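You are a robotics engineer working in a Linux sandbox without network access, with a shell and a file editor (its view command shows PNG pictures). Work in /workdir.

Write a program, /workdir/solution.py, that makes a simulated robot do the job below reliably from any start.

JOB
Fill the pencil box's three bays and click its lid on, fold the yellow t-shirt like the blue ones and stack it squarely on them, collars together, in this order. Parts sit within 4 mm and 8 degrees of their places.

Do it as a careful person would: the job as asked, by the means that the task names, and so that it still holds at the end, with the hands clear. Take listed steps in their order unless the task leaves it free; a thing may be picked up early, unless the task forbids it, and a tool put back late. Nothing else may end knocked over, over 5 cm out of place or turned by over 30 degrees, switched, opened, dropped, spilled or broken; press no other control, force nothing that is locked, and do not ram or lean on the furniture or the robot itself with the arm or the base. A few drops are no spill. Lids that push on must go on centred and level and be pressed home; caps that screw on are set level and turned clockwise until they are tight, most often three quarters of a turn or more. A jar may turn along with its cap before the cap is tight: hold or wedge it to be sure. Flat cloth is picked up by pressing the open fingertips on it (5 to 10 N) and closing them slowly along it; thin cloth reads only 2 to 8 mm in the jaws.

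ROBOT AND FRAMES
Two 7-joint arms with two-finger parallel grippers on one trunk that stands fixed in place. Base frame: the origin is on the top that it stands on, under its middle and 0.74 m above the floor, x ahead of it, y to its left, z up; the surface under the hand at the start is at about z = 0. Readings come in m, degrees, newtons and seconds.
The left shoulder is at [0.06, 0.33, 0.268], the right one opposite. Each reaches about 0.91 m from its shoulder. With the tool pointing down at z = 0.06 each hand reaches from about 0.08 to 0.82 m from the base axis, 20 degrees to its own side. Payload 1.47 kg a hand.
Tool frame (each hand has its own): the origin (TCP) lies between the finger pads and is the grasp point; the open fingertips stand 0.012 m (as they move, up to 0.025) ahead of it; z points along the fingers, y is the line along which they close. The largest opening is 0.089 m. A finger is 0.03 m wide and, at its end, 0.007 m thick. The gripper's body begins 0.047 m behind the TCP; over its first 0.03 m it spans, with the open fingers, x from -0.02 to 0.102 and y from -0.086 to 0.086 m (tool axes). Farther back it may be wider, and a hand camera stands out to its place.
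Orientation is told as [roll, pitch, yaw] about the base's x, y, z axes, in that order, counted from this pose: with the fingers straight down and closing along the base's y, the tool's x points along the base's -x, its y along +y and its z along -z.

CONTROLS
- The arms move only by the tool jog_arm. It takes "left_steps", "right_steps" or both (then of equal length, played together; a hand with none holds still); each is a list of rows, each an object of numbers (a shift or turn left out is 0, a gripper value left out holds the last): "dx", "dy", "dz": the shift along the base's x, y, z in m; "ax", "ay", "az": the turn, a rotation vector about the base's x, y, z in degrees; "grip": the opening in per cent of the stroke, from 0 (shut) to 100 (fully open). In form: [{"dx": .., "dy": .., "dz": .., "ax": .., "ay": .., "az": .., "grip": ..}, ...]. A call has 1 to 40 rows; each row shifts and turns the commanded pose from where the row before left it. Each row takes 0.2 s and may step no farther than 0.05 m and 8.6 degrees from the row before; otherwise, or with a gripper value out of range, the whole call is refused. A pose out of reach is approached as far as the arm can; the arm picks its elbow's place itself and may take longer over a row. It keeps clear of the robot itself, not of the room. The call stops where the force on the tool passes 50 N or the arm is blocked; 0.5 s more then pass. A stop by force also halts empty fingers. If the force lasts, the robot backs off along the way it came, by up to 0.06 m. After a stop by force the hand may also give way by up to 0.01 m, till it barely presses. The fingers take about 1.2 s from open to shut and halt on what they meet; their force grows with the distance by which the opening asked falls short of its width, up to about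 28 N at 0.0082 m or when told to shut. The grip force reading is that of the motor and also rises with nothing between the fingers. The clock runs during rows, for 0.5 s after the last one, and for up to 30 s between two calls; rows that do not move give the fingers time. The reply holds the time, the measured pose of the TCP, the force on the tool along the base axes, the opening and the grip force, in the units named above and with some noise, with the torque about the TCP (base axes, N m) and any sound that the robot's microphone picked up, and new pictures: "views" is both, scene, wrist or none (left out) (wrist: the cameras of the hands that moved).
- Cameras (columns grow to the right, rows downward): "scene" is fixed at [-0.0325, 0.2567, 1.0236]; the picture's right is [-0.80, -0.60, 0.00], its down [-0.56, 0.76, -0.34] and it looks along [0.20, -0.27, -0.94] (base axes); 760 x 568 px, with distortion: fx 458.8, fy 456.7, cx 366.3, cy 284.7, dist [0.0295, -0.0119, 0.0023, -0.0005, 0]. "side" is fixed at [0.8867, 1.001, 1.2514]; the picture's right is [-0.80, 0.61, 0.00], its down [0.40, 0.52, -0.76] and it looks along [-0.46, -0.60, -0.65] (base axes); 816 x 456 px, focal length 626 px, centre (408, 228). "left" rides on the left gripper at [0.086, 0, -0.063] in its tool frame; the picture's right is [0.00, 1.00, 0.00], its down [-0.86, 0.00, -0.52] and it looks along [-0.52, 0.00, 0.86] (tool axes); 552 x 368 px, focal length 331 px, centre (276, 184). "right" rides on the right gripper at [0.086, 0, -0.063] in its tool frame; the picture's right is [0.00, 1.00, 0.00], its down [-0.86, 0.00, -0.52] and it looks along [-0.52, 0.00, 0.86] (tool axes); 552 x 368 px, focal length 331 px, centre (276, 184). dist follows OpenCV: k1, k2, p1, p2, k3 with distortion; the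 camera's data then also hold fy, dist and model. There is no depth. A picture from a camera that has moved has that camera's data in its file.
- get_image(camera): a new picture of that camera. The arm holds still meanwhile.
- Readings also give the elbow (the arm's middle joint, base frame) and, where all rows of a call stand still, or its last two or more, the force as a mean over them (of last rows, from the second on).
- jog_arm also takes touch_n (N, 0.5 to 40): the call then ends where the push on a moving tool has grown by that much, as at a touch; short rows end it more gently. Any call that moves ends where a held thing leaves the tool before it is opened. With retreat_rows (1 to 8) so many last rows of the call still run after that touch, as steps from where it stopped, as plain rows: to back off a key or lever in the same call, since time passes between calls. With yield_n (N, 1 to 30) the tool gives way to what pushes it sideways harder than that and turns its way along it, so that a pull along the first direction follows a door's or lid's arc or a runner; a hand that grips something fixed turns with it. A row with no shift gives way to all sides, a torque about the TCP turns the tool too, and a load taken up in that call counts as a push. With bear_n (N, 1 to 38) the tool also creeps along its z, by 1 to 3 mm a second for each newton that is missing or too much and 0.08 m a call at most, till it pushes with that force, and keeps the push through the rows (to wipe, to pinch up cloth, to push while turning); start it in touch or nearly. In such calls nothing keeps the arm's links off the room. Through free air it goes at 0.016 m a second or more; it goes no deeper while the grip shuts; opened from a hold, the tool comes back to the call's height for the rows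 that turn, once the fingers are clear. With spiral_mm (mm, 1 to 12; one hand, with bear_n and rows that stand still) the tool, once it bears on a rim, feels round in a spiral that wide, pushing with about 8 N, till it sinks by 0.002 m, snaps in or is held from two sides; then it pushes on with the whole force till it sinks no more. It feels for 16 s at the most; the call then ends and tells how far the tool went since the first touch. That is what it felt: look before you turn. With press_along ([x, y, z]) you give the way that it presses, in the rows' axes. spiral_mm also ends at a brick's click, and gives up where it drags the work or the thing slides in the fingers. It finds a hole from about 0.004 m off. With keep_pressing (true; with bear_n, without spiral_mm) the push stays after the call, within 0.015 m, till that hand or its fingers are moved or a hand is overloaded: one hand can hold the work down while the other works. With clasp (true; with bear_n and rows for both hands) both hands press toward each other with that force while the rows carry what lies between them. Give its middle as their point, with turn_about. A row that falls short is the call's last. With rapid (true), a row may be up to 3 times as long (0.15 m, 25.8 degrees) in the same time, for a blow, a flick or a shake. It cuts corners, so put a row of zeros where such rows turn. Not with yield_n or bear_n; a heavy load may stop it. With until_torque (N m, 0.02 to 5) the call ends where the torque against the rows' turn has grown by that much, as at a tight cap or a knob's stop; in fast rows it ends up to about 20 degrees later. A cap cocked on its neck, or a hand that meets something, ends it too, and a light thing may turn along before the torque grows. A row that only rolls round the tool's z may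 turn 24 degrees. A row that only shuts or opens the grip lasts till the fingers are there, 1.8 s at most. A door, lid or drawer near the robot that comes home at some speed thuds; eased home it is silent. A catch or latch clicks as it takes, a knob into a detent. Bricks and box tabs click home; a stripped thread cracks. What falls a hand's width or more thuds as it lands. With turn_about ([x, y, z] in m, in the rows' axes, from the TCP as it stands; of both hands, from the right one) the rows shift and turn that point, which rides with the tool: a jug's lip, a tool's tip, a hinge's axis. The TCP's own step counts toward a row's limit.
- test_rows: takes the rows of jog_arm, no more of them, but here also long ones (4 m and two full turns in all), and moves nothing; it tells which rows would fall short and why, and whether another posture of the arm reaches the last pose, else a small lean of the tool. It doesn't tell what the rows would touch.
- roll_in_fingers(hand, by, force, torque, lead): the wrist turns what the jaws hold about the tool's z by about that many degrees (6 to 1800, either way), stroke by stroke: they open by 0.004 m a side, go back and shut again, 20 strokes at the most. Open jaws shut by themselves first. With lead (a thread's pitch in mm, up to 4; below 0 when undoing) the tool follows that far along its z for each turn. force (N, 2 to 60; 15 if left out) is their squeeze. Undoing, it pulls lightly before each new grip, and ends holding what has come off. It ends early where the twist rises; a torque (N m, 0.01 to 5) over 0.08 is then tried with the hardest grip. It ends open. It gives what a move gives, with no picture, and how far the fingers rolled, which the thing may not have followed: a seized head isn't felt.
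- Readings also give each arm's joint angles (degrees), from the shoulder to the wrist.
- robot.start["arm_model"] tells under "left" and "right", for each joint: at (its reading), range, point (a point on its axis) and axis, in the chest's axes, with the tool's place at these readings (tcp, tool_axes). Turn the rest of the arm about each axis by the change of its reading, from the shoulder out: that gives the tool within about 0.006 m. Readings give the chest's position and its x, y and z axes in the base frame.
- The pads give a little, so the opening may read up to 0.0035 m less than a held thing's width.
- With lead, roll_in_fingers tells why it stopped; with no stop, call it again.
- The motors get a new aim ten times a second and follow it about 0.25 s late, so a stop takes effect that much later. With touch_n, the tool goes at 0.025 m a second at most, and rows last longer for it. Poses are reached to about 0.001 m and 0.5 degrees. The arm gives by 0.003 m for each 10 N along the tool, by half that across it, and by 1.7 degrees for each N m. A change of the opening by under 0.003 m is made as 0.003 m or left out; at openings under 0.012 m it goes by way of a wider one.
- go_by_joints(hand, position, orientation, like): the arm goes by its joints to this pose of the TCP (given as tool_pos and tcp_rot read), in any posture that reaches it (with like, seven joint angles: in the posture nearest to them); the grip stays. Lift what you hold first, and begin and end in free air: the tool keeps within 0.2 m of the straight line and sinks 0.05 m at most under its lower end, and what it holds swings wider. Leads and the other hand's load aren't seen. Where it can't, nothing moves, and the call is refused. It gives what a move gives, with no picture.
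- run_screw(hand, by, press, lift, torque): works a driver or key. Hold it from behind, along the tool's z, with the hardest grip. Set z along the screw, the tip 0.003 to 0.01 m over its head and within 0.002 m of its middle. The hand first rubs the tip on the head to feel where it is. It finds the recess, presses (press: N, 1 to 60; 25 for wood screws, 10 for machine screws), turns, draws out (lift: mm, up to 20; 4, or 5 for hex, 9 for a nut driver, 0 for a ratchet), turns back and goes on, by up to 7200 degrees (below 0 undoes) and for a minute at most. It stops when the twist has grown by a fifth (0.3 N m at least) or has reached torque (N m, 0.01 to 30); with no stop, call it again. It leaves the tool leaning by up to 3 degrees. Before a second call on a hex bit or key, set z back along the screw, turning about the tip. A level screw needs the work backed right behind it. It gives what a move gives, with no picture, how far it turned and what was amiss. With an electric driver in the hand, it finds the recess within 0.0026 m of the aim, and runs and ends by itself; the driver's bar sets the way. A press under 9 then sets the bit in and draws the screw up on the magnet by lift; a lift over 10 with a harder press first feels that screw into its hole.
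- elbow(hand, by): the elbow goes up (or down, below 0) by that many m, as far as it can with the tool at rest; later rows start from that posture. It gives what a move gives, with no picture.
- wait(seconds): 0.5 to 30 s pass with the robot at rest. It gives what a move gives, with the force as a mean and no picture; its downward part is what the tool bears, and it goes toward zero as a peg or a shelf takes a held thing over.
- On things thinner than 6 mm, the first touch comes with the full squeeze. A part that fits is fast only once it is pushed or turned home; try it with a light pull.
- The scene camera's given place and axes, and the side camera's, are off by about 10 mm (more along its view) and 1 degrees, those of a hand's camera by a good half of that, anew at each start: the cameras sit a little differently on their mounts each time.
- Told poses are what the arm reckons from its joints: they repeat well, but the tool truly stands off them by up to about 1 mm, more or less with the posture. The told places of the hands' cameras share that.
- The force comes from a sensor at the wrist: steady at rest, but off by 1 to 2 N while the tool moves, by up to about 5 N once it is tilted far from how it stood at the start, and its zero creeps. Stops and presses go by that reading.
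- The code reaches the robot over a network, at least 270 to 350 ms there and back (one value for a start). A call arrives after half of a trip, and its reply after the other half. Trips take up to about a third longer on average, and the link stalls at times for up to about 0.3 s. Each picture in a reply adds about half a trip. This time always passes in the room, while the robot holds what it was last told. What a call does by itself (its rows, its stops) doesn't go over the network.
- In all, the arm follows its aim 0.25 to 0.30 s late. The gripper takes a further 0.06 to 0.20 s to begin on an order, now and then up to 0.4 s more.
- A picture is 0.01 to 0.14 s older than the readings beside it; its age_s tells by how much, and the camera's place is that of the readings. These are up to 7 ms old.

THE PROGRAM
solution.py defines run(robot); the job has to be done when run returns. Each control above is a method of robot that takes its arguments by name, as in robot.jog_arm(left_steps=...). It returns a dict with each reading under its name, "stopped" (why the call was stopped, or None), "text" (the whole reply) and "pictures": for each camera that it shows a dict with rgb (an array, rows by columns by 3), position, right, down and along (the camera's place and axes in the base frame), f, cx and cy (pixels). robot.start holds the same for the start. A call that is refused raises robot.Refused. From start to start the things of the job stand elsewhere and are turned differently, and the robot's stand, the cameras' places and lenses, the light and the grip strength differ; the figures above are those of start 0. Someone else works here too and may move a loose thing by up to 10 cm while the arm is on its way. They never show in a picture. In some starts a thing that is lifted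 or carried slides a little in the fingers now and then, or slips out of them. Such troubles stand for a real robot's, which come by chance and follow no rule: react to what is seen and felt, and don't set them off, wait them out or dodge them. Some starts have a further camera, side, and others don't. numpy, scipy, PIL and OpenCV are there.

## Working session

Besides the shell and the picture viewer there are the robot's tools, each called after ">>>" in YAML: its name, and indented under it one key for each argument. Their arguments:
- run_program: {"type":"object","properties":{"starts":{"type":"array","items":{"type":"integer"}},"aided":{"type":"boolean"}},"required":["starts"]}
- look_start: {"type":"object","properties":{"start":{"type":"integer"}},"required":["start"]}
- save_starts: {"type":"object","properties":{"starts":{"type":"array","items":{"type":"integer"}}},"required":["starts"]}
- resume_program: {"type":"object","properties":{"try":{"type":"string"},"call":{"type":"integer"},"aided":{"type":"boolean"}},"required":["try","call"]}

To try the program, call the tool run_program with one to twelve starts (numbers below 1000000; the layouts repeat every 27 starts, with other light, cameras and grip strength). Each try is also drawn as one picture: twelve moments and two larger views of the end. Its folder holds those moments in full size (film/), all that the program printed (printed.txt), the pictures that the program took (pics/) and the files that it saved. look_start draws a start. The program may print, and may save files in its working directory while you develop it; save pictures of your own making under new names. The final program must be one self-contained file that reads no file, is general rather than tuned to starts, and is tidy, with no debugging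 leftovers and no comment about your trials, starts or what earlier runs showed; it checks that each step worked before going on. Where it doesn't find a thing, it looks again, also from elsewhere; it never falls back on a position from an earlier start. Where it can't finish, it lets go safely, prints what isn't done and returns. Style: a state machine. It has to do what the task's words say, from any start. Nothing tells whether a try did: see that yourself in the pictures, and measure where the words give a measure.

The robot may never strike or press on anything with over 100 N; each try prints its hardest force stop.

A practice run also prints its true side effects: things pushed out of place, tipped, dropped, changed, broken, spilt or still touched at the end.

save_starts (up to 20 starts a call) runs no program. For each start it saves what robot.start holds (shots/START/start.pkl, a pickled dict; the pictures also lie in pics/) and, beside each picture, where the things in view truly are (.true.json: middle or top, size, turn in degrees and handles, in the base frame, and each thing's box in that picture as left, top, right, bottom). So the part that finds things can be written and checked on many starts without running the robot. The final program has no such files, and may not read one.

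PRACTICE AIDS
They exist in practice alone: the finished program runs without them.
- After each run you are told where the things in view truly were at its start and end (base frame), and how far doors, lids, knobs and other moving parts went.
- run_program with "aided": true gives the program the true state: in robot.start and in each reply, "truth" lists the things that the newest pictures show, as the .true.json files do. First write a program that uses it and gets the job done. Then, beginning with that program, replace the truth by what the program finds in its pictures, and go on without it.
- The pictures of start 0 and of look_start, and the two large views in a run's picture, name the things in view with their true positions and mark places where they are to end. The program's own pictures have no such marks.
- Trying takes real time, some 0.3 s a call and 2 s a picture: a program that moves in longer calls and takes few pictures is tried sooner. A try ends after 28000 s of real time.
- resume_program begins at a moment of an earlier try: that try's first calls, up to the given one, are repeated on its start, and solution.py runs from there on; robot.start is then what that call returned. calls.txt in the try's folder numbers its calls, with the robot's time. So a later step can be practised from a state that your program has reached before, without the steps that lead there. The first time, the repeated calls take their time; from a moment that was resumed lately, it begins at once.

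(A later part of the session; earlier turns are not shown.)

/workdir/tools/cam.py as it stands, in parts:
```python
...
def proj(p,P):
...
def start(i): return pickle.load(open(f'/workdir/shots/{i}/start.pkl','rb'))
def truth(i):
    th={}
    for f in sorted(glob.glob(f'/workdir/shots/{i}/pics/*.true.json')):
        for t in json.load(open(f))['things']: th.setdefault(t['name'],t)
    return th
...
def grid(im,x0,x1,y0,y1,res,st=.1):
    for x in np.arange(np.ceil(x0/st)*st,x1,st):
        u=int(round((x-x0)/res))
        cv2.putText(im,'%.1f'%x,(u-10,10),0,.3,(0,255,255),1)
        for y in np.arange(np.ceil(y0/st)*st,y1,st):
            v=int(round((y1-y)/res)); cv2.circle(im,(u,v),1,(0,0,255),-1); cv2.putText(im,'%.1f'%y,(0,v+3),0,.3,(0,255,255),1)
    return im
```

>>> run_program:
  starts: [1]
  aided: true

```text
start 1: the program ran to its end; ended at 33 s after 12 calls; force stops 0; side effects: none; picture: runs/004_start1/film.png
truly, at the start (base frame, m): pencil box middle [0.292, 0.092, 0.007], turned 159.0 degrees; flat highlighter middle [0.244, -0.025, 0.014], turned 135.0 degrees; small glue stick middle [0.234, -0.085, 0.016], turned 135.0 degrees; school eraser middle [0.393, -0.113, 0.008], turned -132.0 degrees; pencil box lid middle [0.166, -0.102, 0.019], turned 135.0 degrees; yellow t-shirt middle [-0.073, 0.165, 0.032], its own corners (two of the hem, then the upper outer ends) [[-0.01, 0.213, 0.001], [-0.065, 0.166, 0.001], [-0.169, 0.219, 0.001], [0.015, 0.132, 0.001]], the middle of its top edge [-0.155, 0.137, 0.005], 21% lying open; school things board middle [0.202, -0.067, 0.006], turned 135.0 degrees
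truly, at the end (base frame, m): pencil box middle [0.292, 0.092, 0.007], turned 159.0 degrees; flat highlighter middle [0.244, -0.025, 0.014], turned 135.0 degrees; small glue stick middle [0.234, -0.085, 0.016], turned 135.0 degrees; school eraser middle [0.393, -0.113, 0.008], turned -132.0 degrees; pencil box lid middle [0.166, -0.102, 0.019], turned 135.0 degrees; yellow t-shirt middle [-0.073, 0.165, 0.032], its own corners (two of the hem, then the upper outer ends) [[-0.01, 0.213, 0.001], [-0.065, 0.166, 0.001], [-0.169, 0.219, 0.001], [0.015, 0.132, 0.001]], the middle of its top edge [-0.155, 0.137, 0.005], 21% lying open; folded t-shirt middle [-0.278, 0.524, 0.037], turned 137.0 degrees; folded t-shirt middle [-0.282, 0.513, 0.016], turned 135.0 degrees; shirt board middle [-0.278, 0.517, 0.003], turned 136.0 degrees; school things board middle [0.202, -0.067, 0.006], turned 135.0 degrees
wn_corners': [[-0.01, 0.213, 0.001], [-0.065, 0.166, 0.001], [-0.169, 0.219, 0.001], [0.015, 0.132, 0.001]], 'lies_open': 0.21, 'neck': [-0.155, 0.137, 0.005]}, {'name': 'school things board', 'centre': [0.202, -0.067, 0.006], 'size': [0.17, 0.17, 0.011], 'yaw': 135.0, 'tilt': 0, 'foot_top_z': [0.0, 0.011]}], 'pictures': {}}
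2.4s 14.4 None [0.1002, 0.0801, 0.2995] [0.1, 0.2, 45.1] [80.2, -45.5, 0.3, 142.5, 0.5, 83.0, -54.5]
3.1s 16.4 None [-0.0699, 0.1603, 0.2503] [0.0, -0.1, 20.0] [100.1, -59.4, 18.9, 154.4, 16.2, 84.0, -51.8]
3.5s 19.0 None [-0.3007, 0.3001, 0.2501] [0.0, 0.2, 0.1] [107.5, -42.4, 53.9, 132.7, 33.9, 77.8, -35.1]
4.4s 21.2 None [-0.2994, 0.5207, 0.2005] [-0.1, -0.5, -45.2] [125.0, -40.6, 71.2, 129.4, 40.1, 71.6, -49.5]
[{'name': 'pencil box', 'centre': [0.292, 0.092, 0.007], 'size': [0.141, 0.058, 0.014], 'yaw': 159.0, 'tilt': 0, 'foot_top_z': [0.0, 0.014]}, {'name': 'flat highlighter', 'centre': [0.244, -0.025, 0.014], 'size': [0.124, 0.019, 0.016], 'yaw': 135.0, 'tilt': 0, 'foot_top_z': [0.006, 0.022]}, {'name': 'small glue stick', 'centre': [0.234, -0.085, 0.016], 'size': [0.076, 0.019, 0.019], 'yaw': 135.0, 'tilt': 11, 'foot_top_z': [0.004, 0.027]}, {'name': 'school eraser', 'centre': [0.393, -0.113, 0.008], 'size': [0.043, 0.019, 0.016], 'yaw': -132.0, 'tilt': 0, 'foot_top_z': [0.0, 0.016]}, {'name': 'pencil box lid', 'centre': [0.166, -0.102, 0.019], 'size': [0.141, 0.058, 0.026], 'yaw': 135.0, 'tilt': 0, 'foot_top_z': [0.006, 0.032]}, {'name': 'yellow t-shirt', 'centre': [-0.073, 0.165, 0.032], 'corners': [[0.039, 0.18, 0.004], [-0.178, 0.236, 0.008], [-0.18, 0.147, 0.002], [0.041, 0.123, 0.003]], 'top_z': 0.111, 'own_corners': [[-0.01, 0.213, 0.001], [-0.065, 0.166, 0.001], [-0.169, 0.219, 0.001], [0.015, 0.132, 0.001]], 'lies_open': 0.21, 'neck': [-0.155, 0.137, 0.005]}, {'name': 'folded t-shirt', 'centre': [-0.278, 0.524, 0.037], 'size': [0.189, 0.229, 0.021], 'yaw': 137.0, 'tilt': 0, 'foot_top_z': [0.027, 0.048]}, {'name': 'folded t-shirt', 'centre': [-0.282, 0.513, 0.016], 'size': [0.189, 0.229, 0.021], 'yaw': 135.0, 'tilt': 0, 'foot_top_z': [0.004, 0.028]}, {'name':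 'shirt board', 'centre': [-0.278, 0.517, 0.003], 'size': [0.22, 0.26, 0.006], 'yaw': 136.0, 'tilt': 0, 'foot_top_z': [0.0, 0.006]}, {'name': 'school things board', 'centre': [0.202, -0.067, 0.006], 'size': [0.17, 0.17, 0.011], 'yaw': 135.0, 'tilt': 0, 'foot_top_z': [0.0, 0.011]}]
1.581127643585205 ['stopped', 'text', 'taken', 'truth', 'pictures']
9.991224765777588
```

```bash
cd /workdir; ls -R runs/004_start1 | head -50; cut -c1-700 runs/004_start1/printed.txt | head -40; cut -c1-200 runs/004_start1/calls.txt
```

```text
runs/004_start1:
calls.txt
film
film.png
pics
printed.txt
solution.py

runs/004_start1/film:
00_0s.png
01_5s.png
02_5s.png
03_12s.png
04_12s.png
05_19s.png
06_19s.png
07_21s.png
08_21s.png
09_33s.png
10_33s.png
11_33s.png

runs/004_start1/pics:
000_left.json
000_left.png
000_right.json
000_right.png
000_scene.json
000_scene.png
000_side.json
000_side.png
002_left.json
002_left.png
004_left.json
004_left.png
005_left.json
005_left.png
006_left.json
006_left.png
010_left.json
010_left.png
011_left.json
011_left.png
013_left.json
013_left.png
013_scene.json
013_scene.png
014_side.json
014_side.png
/workdir/runs/004_start1 ['.link', 'solution.py', 'printed.txt', 'pics'] 2
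3.9s 3.1 stopped in row 7 (right hand): the arm was blocked (hand on something outside); the commanded pose is now the measured one [0.3598, -0.3291, 0.3017] [-0.1, -0.3, 28.6] [61.0, -52.4, -39.9, 134.3, -30.7, 90.2, -175.0]
3.0s 5.2 None [0.2916, 0.0925, 0.2003] [0.1, 0.0, 19.9] [69.6, -27.3, -22.0, 145.7, -11.5, 60.5, -104.5]
time_s: 5.2
left_tool_pos: [0.2916, 0.0925, 0.2003]
left_tcp_rot: [0.1, 0.0, 19.9]
left_wrist_force: [-0.1, 0.0, 0.1]
left_wrist_torque: [-0.02, -0.01, 0.01]
left_gripper_width: 0.0887
left_grasp_force: 0.0
left_joint angles: [69.6, -27.3, -22.0, 145.7, -11.5, 60.5, -104.5]
left_elbow: [0.047, 0.4219, 0.5509]
right_tool_pos: [0.3595, -0.329, 0.3016]
right_tcp_rot: [-0.1, -0.3, 28.6]
right_wrist_force: [-0.1, -0.3, -0.1]
right_wrist_torque: [0.05, -0.01, 0.0]
right_gripper_width: 0.0887
right_grasp_force: 0.1
right_joint angles: [60.9, -52.4, -39.9, 134.4, -30.7, 90.2, -175.0]
right_elbow: [-0.0119, -0.528, 0.4791]
left joints allow a turn about the tool's z of: [120.0, -330.0]
chest position: [0.0, -0.0, 0.2681]
chest axes: [[1.0, 0.0, 0.0], [0.0, 1.0, 0.0], [0.0, 0.0, 1.0]]
hardest press of base, trunk or arm so far: 32 N
stops so far: 1 ['stopped', 'text', 'time_s', 'left_tool_pos', 'left_tcp_rot', 'left_wrist_force', 'left_wrist_torque', 'left_gripper_width', 'left_grasp_force', 'left_joint angles', 'left_elbow', 'right_tool_pos', 'right_tcp_rot', 'right_wrist_force', 'right_wrist_torque', 'right_gripper_width', 'right_grasp_force', 'right_joint angles', 'right_elbow', "left joints allow a turn about the tool's z of", 'chest position', 'chest axes', 'hardest press of base, trunk or arm so far', 'stops so far', 'truth', 'pictures']
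4.6s 7.6 None [0.2926, 0.0914, 0.0495] [-0.1, 0.1, 69.0] [63.3, -4.6, -18.1, 156.9, -3.1, 27.4, -63.1]
3.2s 9.7 None [0.2197, -0.0504, 0.0699] [0.0, -0.2, 44.9] [73.0, 5.2, -5.6, 140.2, 0.5, 34.6, -68.1]
3.4s 11.9 None [0.22, -0.0494, 0.2999] [-0.2, -0.1, 45.0] [76.7, -13.3, -8.4, 118.9, -2.2, 74.1, -65.9]
{'stopped': None, 'text': "left hand would fall short: row 6, 7, 8, 9, 10, 11, 12, 13, 14, 15 (row 6: the arm would meet the robot's body; short by 0.039 m and 0.0 degrees; another posture of the arm reaches the last pose)", 'left hand would fall short': "row 6, 7, 8, 9, 10, 11, 12, 13, 14, 15 (row 6: the arm would meet the robot's body; short by 0.039 m and 0.0 degrees; another posture of the arm reaches the last pose)", 'truth': [{'name': 'pencil box', 'centre': [0.292, 0.092, 0.007], 'size': [0.141, 0.058, 0.014], 'yaw': 159.0, 'tilt': 0, 'foot_top_z': [0.0, 0.014]}, {'name': 'flat highlighter', 'centre': [0.244, -0.025, 0.014], 'size': [0.124, 0.019, 0.016], 'yaw': 135.0, 'tilt': 0, 'foo
2.4s 14.4 None [0.1002, 0.0801, 0.2995] [0.1, 0.2, 45.1] [80.2, -45.5, 0.3, 142.5, 0.5, 83.0, -54.5]
3.1s 16.4 None [-0.0699, 0.1603, 0.2503] [0.0, -0.1, 20.0] [100.1, -59.4, 18.9, 154.4, 16.2, 84.0, -51.8]
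3.5s 19.0 None [-0.3007, 0.3001, 0.2501] [0.0, 0.2, 0.1] [107.5, -42.4, 53.9, 132.7, 33.9, 77.8, -35.1]
4.4s 21.2 None [-0.2994, 0.5207, 0.2005] [-0.1, -0.5, -45.2] [125.0, -40.6, 71.2, 129.4, 40.1, 71.6, -49.5]
[{'name': 'pencil box', 'centre': [0.292, 0.092, 0.007], 'size': [0.141, 0.058, 0.014], 'yaw': 159.0, 'tilt': 0, 'foot_top_z': [0.0, 0.014]}, {'name': 'flat highlighter', 'centre': [0.244, -0.025, 0.014], 'size': [0.124, 0.019, 0.016], 'yaw': 135.0, 'tilt': 0, 'foot_top_z': [0.006, 0.022]}, {'name': 'small glue stick', 'centre': [0.234, -0.085, 0.016], 'size': [0.076, 0.019, 0.019], 'yaw': 135.0, 'tilt': 11, 'foot_top_z': [0.004, 0.027]}, {'name': 'school eraser', 'centre': [0.393, -0.113, 0.008], 'size': [0.043, 0.019, 0.016], 'yaw': -132.0, 'tilt': 0, 'foot_top_z': [0.0, 0.016]}, {'name': 'pencil box lid', 'centre': [0.166, -0.102, 0.019], 'size': [0.141, 0.058, 0.026], 'yaw': 135.0, 'tilt
1.581127643585205 ['stopped', 'text', 'taken', 'truth', 'pictures']
9.991224765777588
1 3.1 s jog_arm
2 5.2 s jog_arm
3 7.6 s jog_arm
4 9.7 s jog_arm
5 11.9 s jog_arm
6 12.4 s test_rows
7 14.4 s jog_arm
8 16.4 s jog_arm
9 19.0 s jog_arm
10 21.2 s jog_arm
11 21.8 s get_image
12 32.8 s wait
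```

View /workdir/runs/004_start1/film.png

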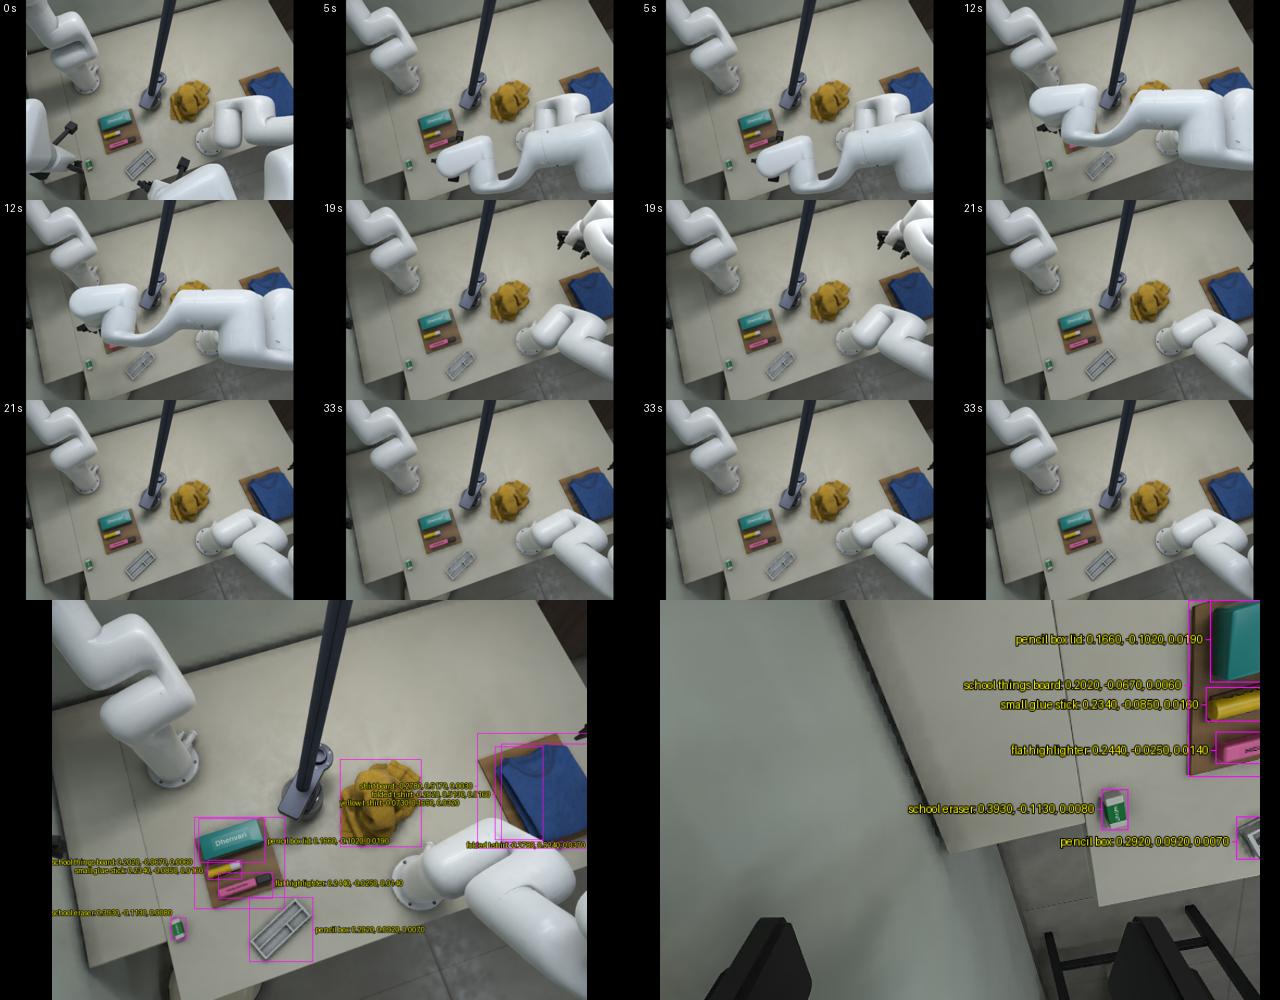

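```bash
cd /workdir; cat > tools/m.py <<'E'
import sys,cv2,numpy as np,glob,os
# usage: m.py out cols width files...
out,cols,w=sys.argv[1],int(sys.argv[2]),int(sys.argv[3])
ims=[]
for f in sys.argv[4:]:
    im=cv2.imread(f); h=int(im.shape[0]*w/im.shape[1])
    im=cv2.resize(im,(w,h),interpolation=cv2.INTER_CUBIC if w>im.shape[1] else cv2.INTER_AREA)
    cv2.putText(im,os.path.basename(f)[:-4],(4,14),0,.5,(0,0,255),1); ims.append(im)
H=max(i.shape[0] for i in ims)
ims=[np.pad(i,((0,H-i.shape[0]),(0,0),(0,0))) for i in ims]
while len(ims)%cols: ims.append(ims[0]*0)
cv2.imwrite(out,np.vstack([np.hstack(ims[k:k+cols]) for k in range(0,len(ims),cols)]))
E
P=runs/004_start1/pics; python3 tools/m.py view/a.jpg 2 900 $P/004_left.png $P/005_left.png $P/010_left.png $P/013_left.png
```

```text
(no output)
```

View /workdir/view/a.jpg

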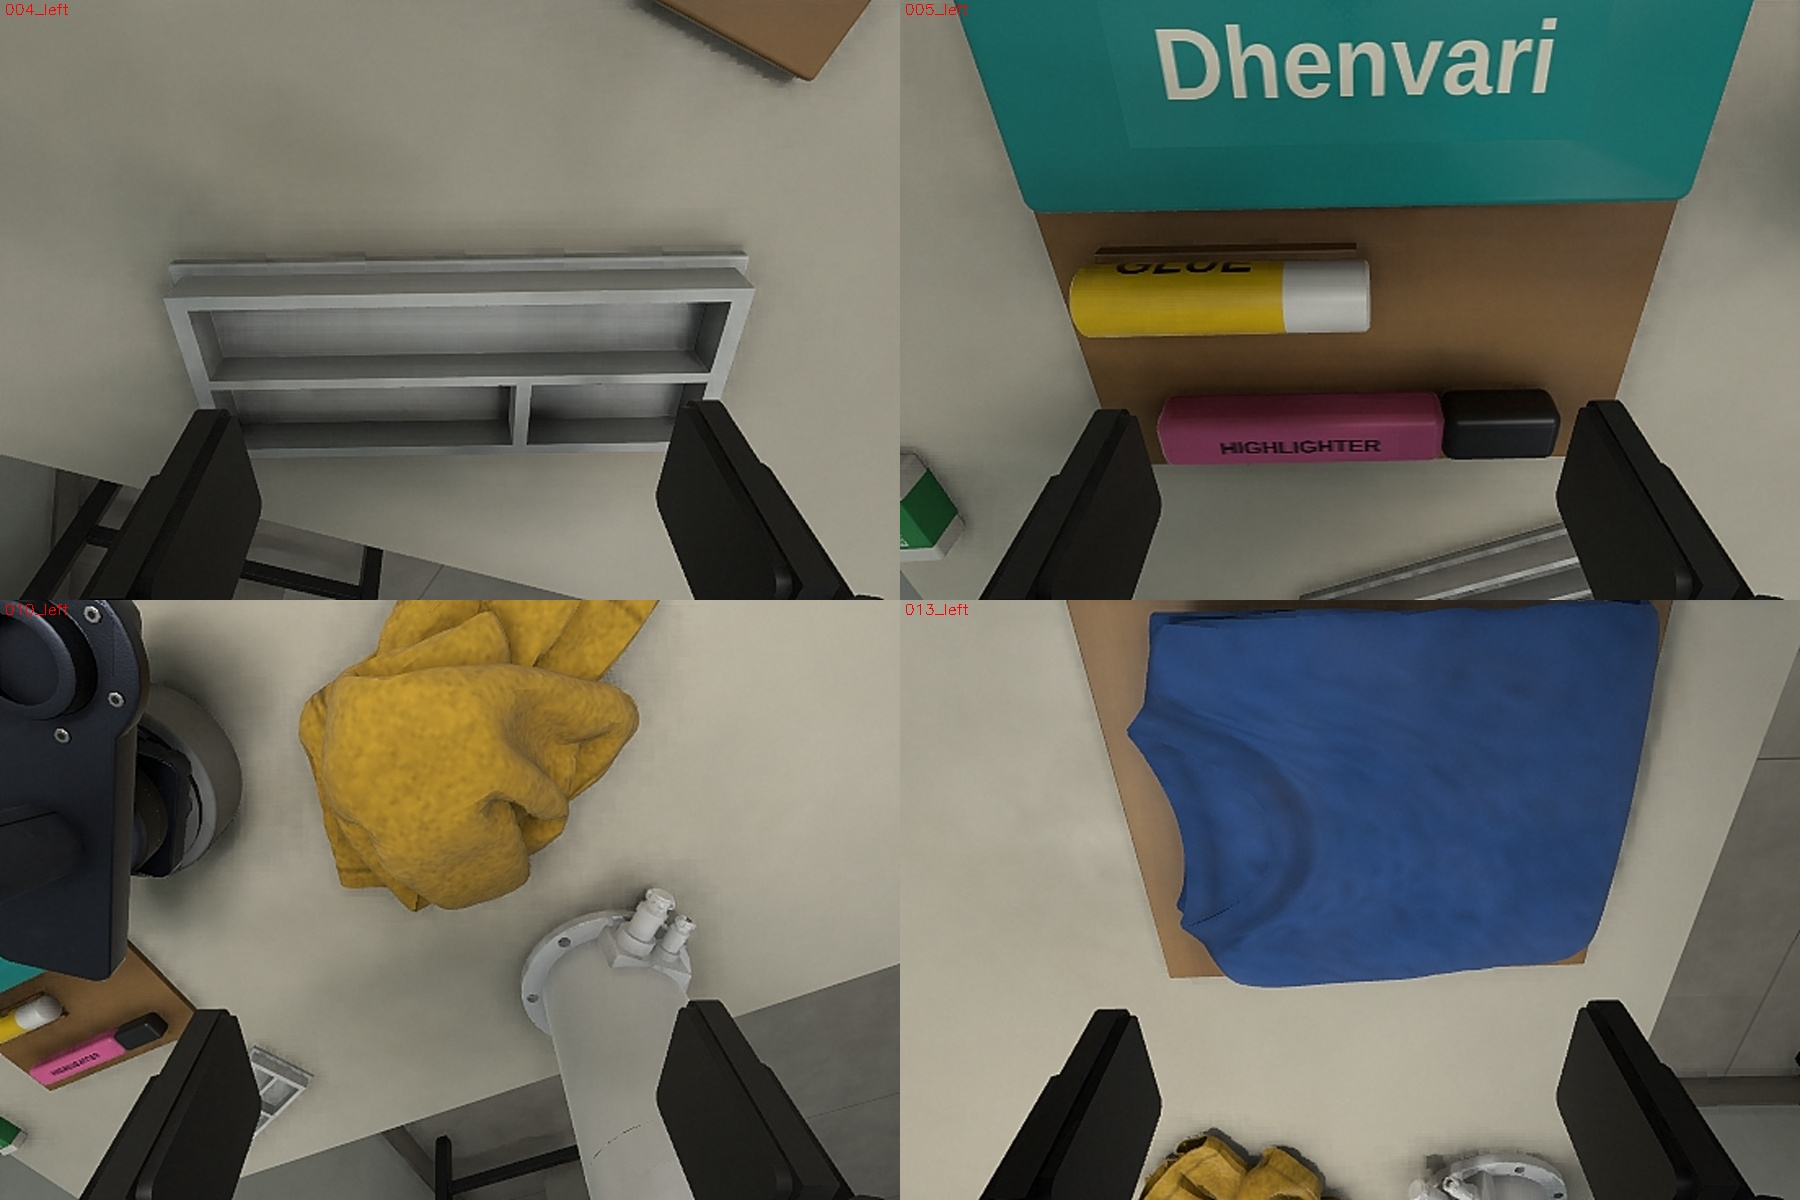

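```bash
cd /workdir; cat > tools/room.py <<'E'
import sys;sys.path.insert(0,'tools')
from cam import *
a=(-0.55,1.15,-0.5,0.7,0.001)
acc=[]
for i in range(27):
    s=start(i);t=truth(i)['pencil box lid']
    c=np.array(t['centre'][:2]);y=np.radians(t['yaw']);u=np.array([np.cos(y),np.sin(y)]);v=np.array([-u[1],u[0]])
    c=c-0.05*v
    X,Y=np.meshgrid(np.arange(a[0],a[1],a[4]),np.arange(a[3],a[2],-a[4]))
    P=c+X[...,None]*u+Y[...,None]*v
    p=s['pictures']['scene']
    uv=proj(p,np.dstack([P,0*X])).astype(np.float32)
    im=cv2.remap(p['rgb'],uv[...,0],uv[...,1],cv2.INTER_LINEAR)[:,:,::-1]
    acc.append(im)
out=np.zeros_like(acc[0])
for r in range(0,out.shape[0],50):
    A=np.array([x[r:r+50] for x in acc],np.float32);A[A.sum(-1)==0]=np.nan
    out[r:r+50]=np.nan_to_num(np.nanpercentile(A,40,axis=0,method='nearest') if 0 else np.nanmedian(A,axis=0))
cv2.imwrite('view/o.jpg',grid(out,*a))
E
python3 tools/room.py 2>/dev/null; python3 tools/m.py view/a.jpg 3 640 shots/{1,2,3,5,7,8,12,17,26}/pics/000_side.png
```

```text
(no output)
```

View /workdir/view/o.jpg

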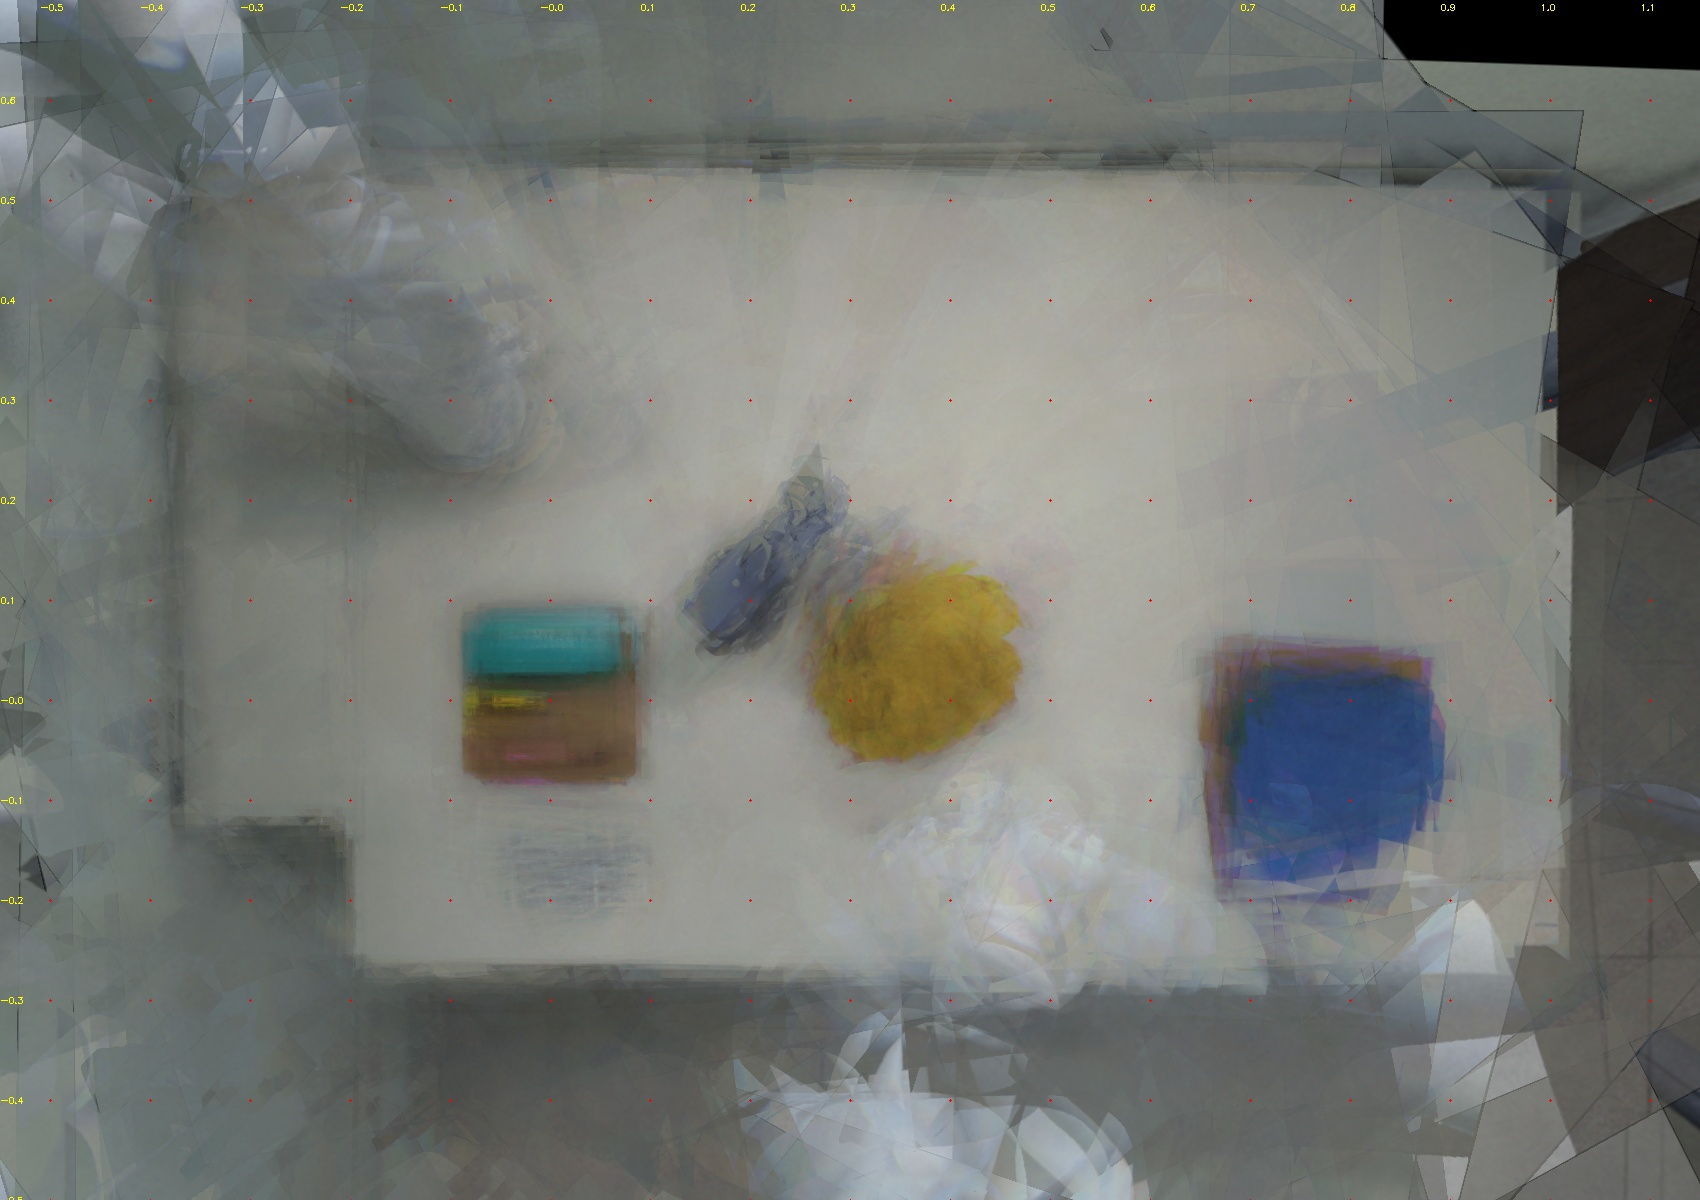

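View /workdir/view/a.jpg

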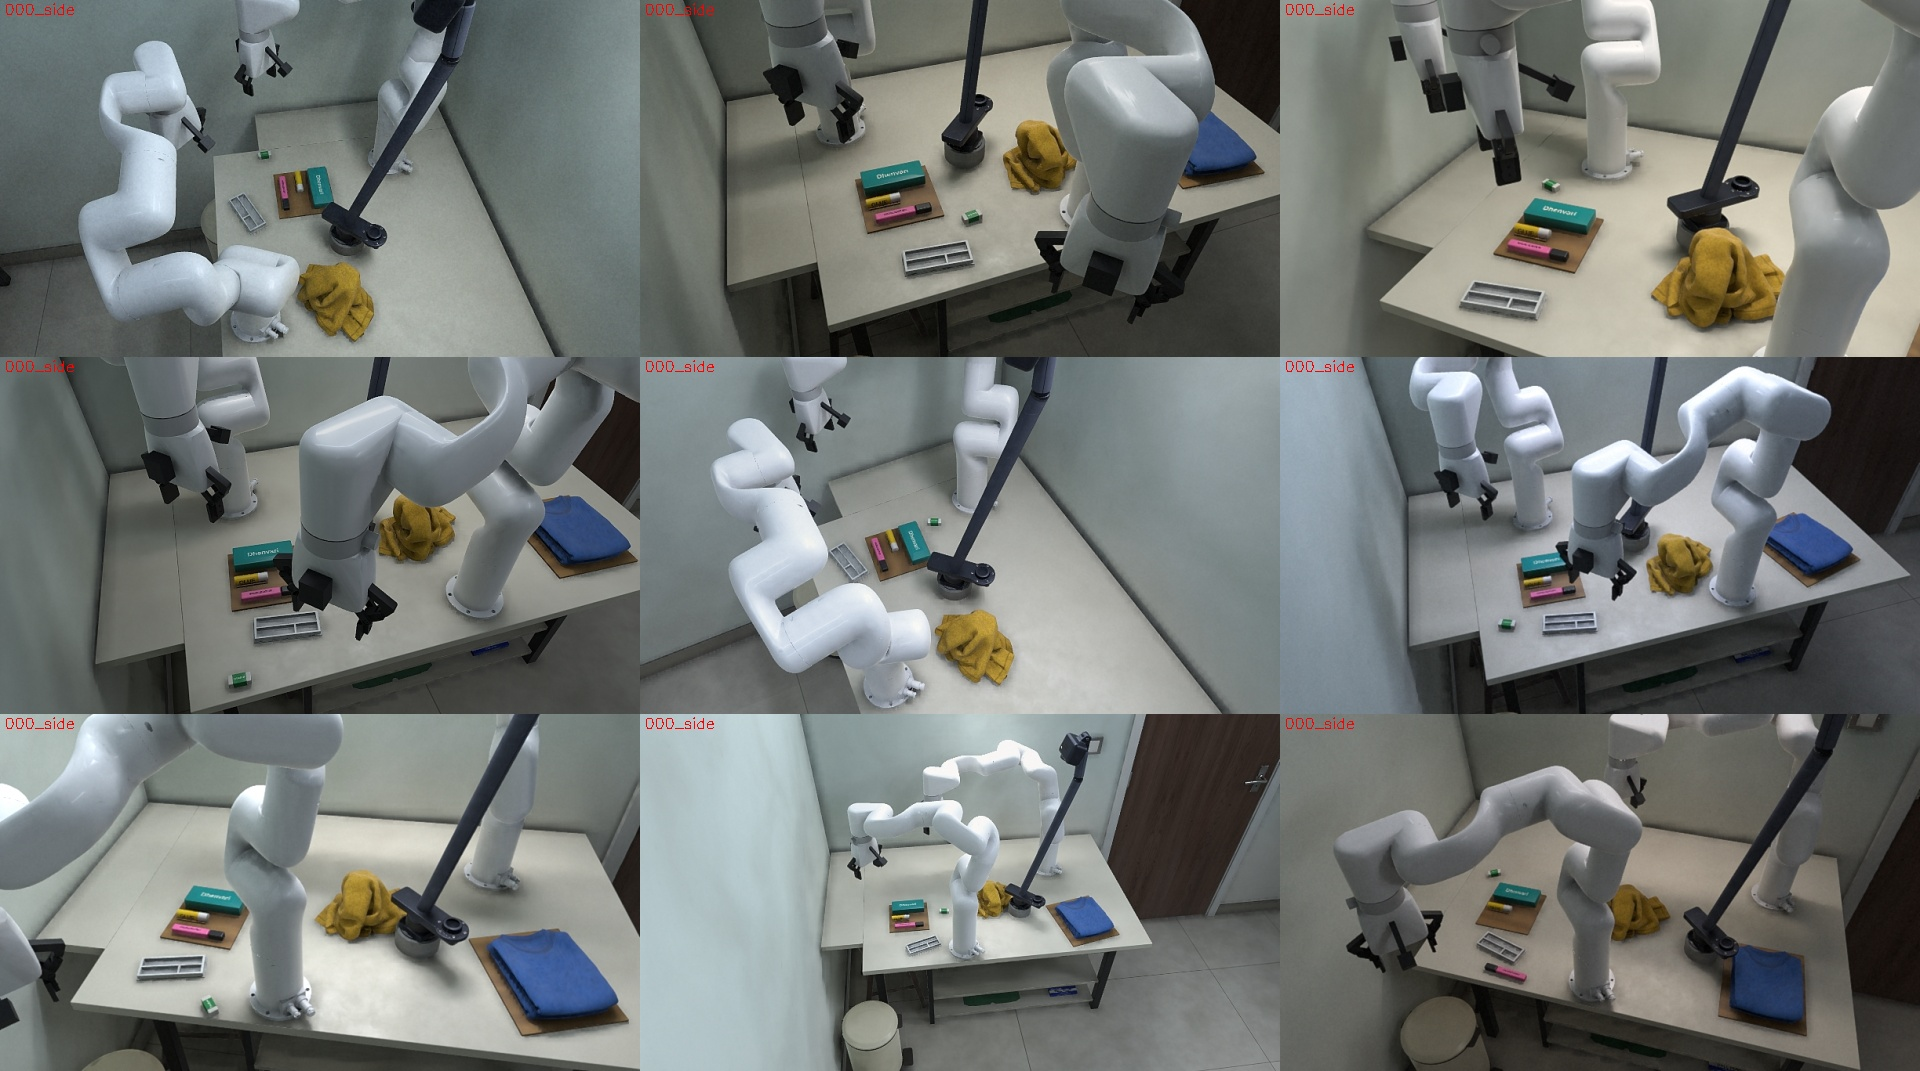

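```bash
cd /workdir; python3 -c "
import sys;sys.path.insert(0,'tools')
from cam import *
ims=[]
a=(-0.45,0.15,-0.05,1.0,0.0015)
for i in (17,7,26,1):
    p=start(i)['pictures']['side']
    X,Z=np.meshgrid(np.arange(a[0],a[1],a[4]),np.arange(a[3],a[2],-a[4]))
    uv=proj(p,np.dstack([X,0*X,Z])).astype(np.float32)
    ims.append(grid(cv2.remap(p['rgb'],uv[...,0],uv[...,1],cv2.INTER_CUBIC)[:,:,::-1].copy(),*a))
cv2.imwrite('view/o.jpg',np.hstack(ims))
for i in range(0,27,2):
  s=start(i);print(i,s['left_joint angles'],s['right_joint angles'])
"
```

```text
0 [19.6, 5.2, 17.4, 108.6, -1.7, 66.4, -142.3] [-48.1, -36.2, 30.5, 132.3, 17.8, 80.5, 154.3]
2 [-71.5, -26.5, 52.1, 123.5, 21.5, 74.6, 151.5] [39.7, -11.3, -0.4, 110.3, 0.0, 81.0, -140.8]
4 [66.5, -37.1, -27.4, 124.6, -16.2, 89.3, -135.8] [65.1, -12.5, -35.2, 118.2, -7.5, 72.2, -147.1]
6 [73.7, -21.2, -44.5, 125.4, -15.6, 70.7, -143.6] [56.1, -22.7, -18.7, 121.6, -7.2, 79.9, -139.9]
8 [34.9, -6.9, -5.7, 115.3, -0.7, 71.4, -150.5] [63.8, -34.0, -37.0, 126.8, -19.8, 81.9, -145.3]
10 [-46.8, -31.2, 35.4, 128.9, 17.9, 78.0, 160.8] [16.0, 2.4, 13.0, 108.4, -0.6, 69.3, -150.8]
12 [-86.0, -14.6, -2.6, 125.5, -0.7, 69.1, 91.8] [32.2, 10.1, 9.2, 87.9, -1.6, 82.1, -138.5]
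14 [43.8, -22.1, -9.1, 122.5, -3.5, 79.3, -143.9] [64.5, -30.2, -38.3, 128.8, -18.7, 76.3, -145.3]
16 [48.9, -14.6, -22.3, 121.9, -5.8, 71.8, -150.9] [61.1, -34.3, -24.5, 127.8, -13.6, 84.1, -138.2]
18 [33.9, -37.0, -18.6, 130.2, -11.1, 85.4, -160.3] [36.2, -7.6, 4.8, 107.7, 0.7, 79.9, -139.1]
20 [62.4, -27.9, -24.1, 121.4, -11.1, 84.5, -138.1] [58.9, -25.8, -21.8, 124.5, -9.5, 79.8, -139.2]
22 [74.6, -29.1, -52.4, 125.9, -23.6, 74.2, -147.2] [58.9, -24.1, -21.2, 122.2, -8.7, 80.6, -139.3]
24 [45.3, -33.8, -25.9, 132.6, -14.3, 78.8, -153.9] [21.7, 0.8, 7.4, 107.8, -0.1, 71.4, -150.8]
26 [-86.7, -14.4, -1.7, 108.3, -0.5, 86.1, 91.6] [44.0, 4.3, 5.1, 103.6, -0.4, 72.1, -130.8]
```

View /workdir/view/o.jpg

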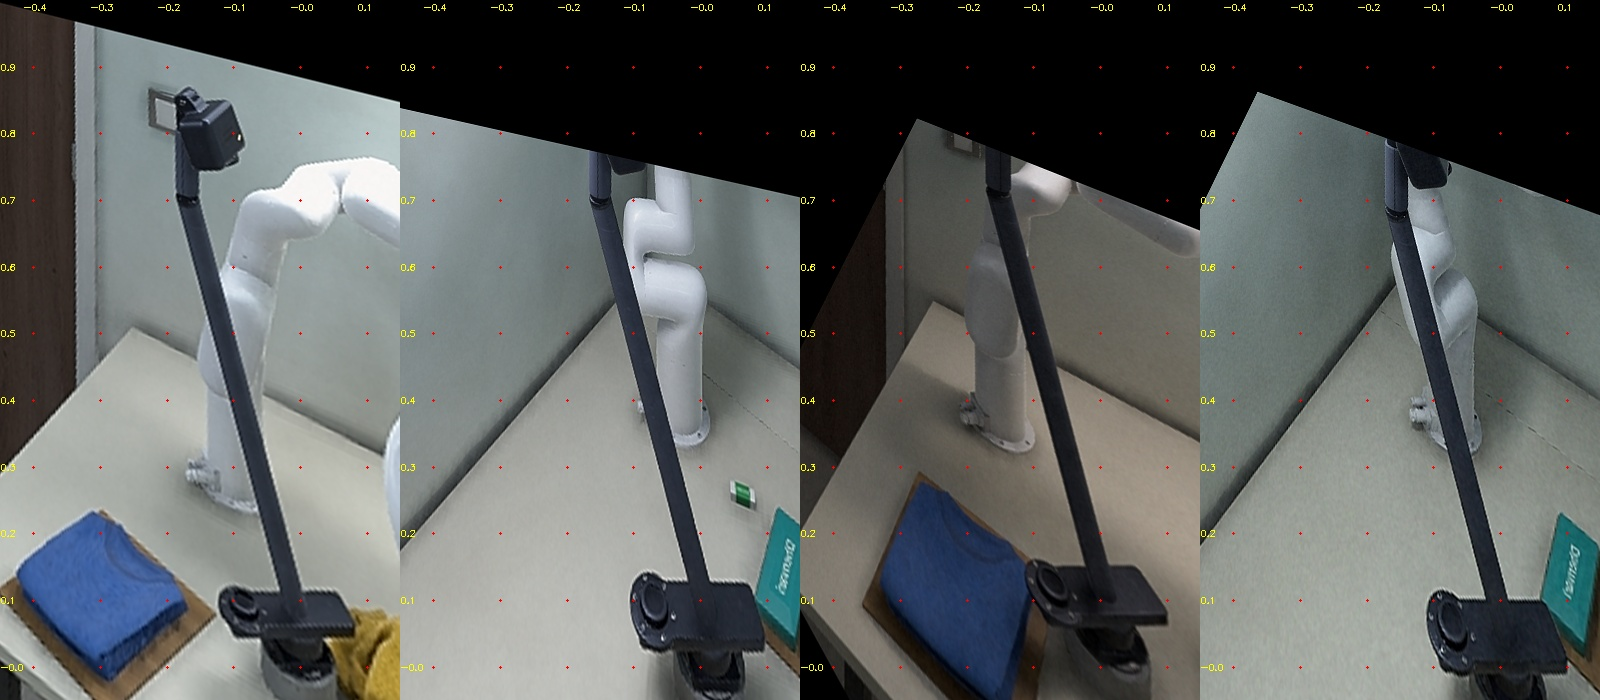

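```bash
cd /workdir; cat > tools/nulltest.py <<'E'
import sys;sys.path.insert(0,'tools')
from cam import *
from scipy.spatial.transform import Rotation as Rot
R0=np.diag([-1.,1,-1])
def rot(rpy): return Rot.from_euler('xyz',rpy,degrees=True).as_matrix()@R0
s=start(1)
def fk(m,q):
    R=np.eye(3);t=np.array([0,0,.268]);A=[];P=[]
    for i in range(7):
        a=np.array(m['axis'][i]);p=np.array(m['point'][i]);A.append(R@a);P.append(R@p+t)
        Ri=Rot.from_rotvec(a*(q[i]-np.radians(m['at'][i]))).as_matrix()
        t=t+R@(p-Ri@p);R=R@Ri
    x=R@m['tcp']+t;A=np.array(A);P=np.array(P)
    return x,R@np.array(m['tool_axes']).T,np.vstack([np.cross(A,x-P).T,A.T])
data=[s['left_joint angles'],[69.6, -27.3, -22.0, 145.7, -11.5, 60.5, -104.5],[63.3, -4.6, -18.1, 156.9, -3.1, 27.4, -63.1],[73.0, 5.2, -5.6, 140.2, 0.5, 34.6, -68.1],[76.7, -13.3, -8.4, 118.9, -2.2, 74.1, -65.9],[80.2, -45.5, 0.3, 142.5, 0.5, 83.0, -54.5],[100.1, -59.4, 18.9, 154.4, 16.2, 84.0, -51.8],[107.5, -42.4, 53.9, 132.7, 33.9, 77.8, -35.1],[125.0, -40.6, 71.2, 129.4, 40.1, 71.6, -49.5]]
m=s['arm_model']['left']
for a,b in zip(data,data[1:]):
    q=np.radians(a);x0,Ra,_=fk(m,q);x1,Rb,_=fk(m,np.radians(b))
    w=Rot.from_matrix(Rb@Ra.T).as_rotvec()
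    for f in np.linspace(0,1,100):
        x,R,J=fk(m,q)
        e=np.r_[x0+f*(x1-x0)-x,Rot.from_matrix(Rot.from_rotvec(w*f).as_matrix()@Ra@R.T).as_rotvec()]
        q=q+np.linalg.pinv(J)@e
    print(x1.round(4),np.degrees(q).round(1),b)
E
python3 tools/nulltest.py
```

```text
[0.2919 0.0924 0.2004] [  70.8  -27.5  -23.1  145.7  -12.1   60.6 -104. ] [69.6, -27.3, -22.0, 145.7, -11.5, 60.5, -104.5]
[0.2924 0.0912 0.0493] [ 64.7  -4.6 -19.5 156.9  -3.4  27.4 -62.9] [63.3, -4.6, -18.1, 156.9, -3.1, 27.4, -63.1]
[ 0.2196 -0.0512  0.0704] [ 74.6   5.2  -7.1 140.2   0.7  34.6 -68.3] [73.0, 5.2, -5.6, 140.2, 0.5, 34.6, -68.1]
[ 0.2195 -0.0498  0.3002] [ 73.1 -13.2  -5.2 118.9  -1.4  74.1 -66.6] [76.7, -13.3, -8.4, 118.9, -2.2, 74.1, -65.9]
[0.1    0.08   0.2992] [ 79.8 -45.5   0.6 142.5   0.7  83.  -54.7] [80.2, -45.5, 0.3, 142.5, 0.5, 83.0, -54.5]
[-0.0696  0.1604  0.2502] [100.  -59.4  19.  154.4  16.3  84.  -51.9] [100.1, -59.4, 18.9, 154.4, 16.2, 84.0, -51.8]
[-0.3006  0.3005  0.25  ] [107.2 -42.7  54.1 132.7  34.2  78.  -35.3] [107.5, -42.4, 53.9, 132.7, 33.9, 77.8, -35.1]
[-0.2995  0.5203  0.2005] [125.  -40.7  71.2 129.4  40.2  71.6 -49.5] [125.0, -40.6, 71.2, 129.4, 40.1, 71.6, -49.5]
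```

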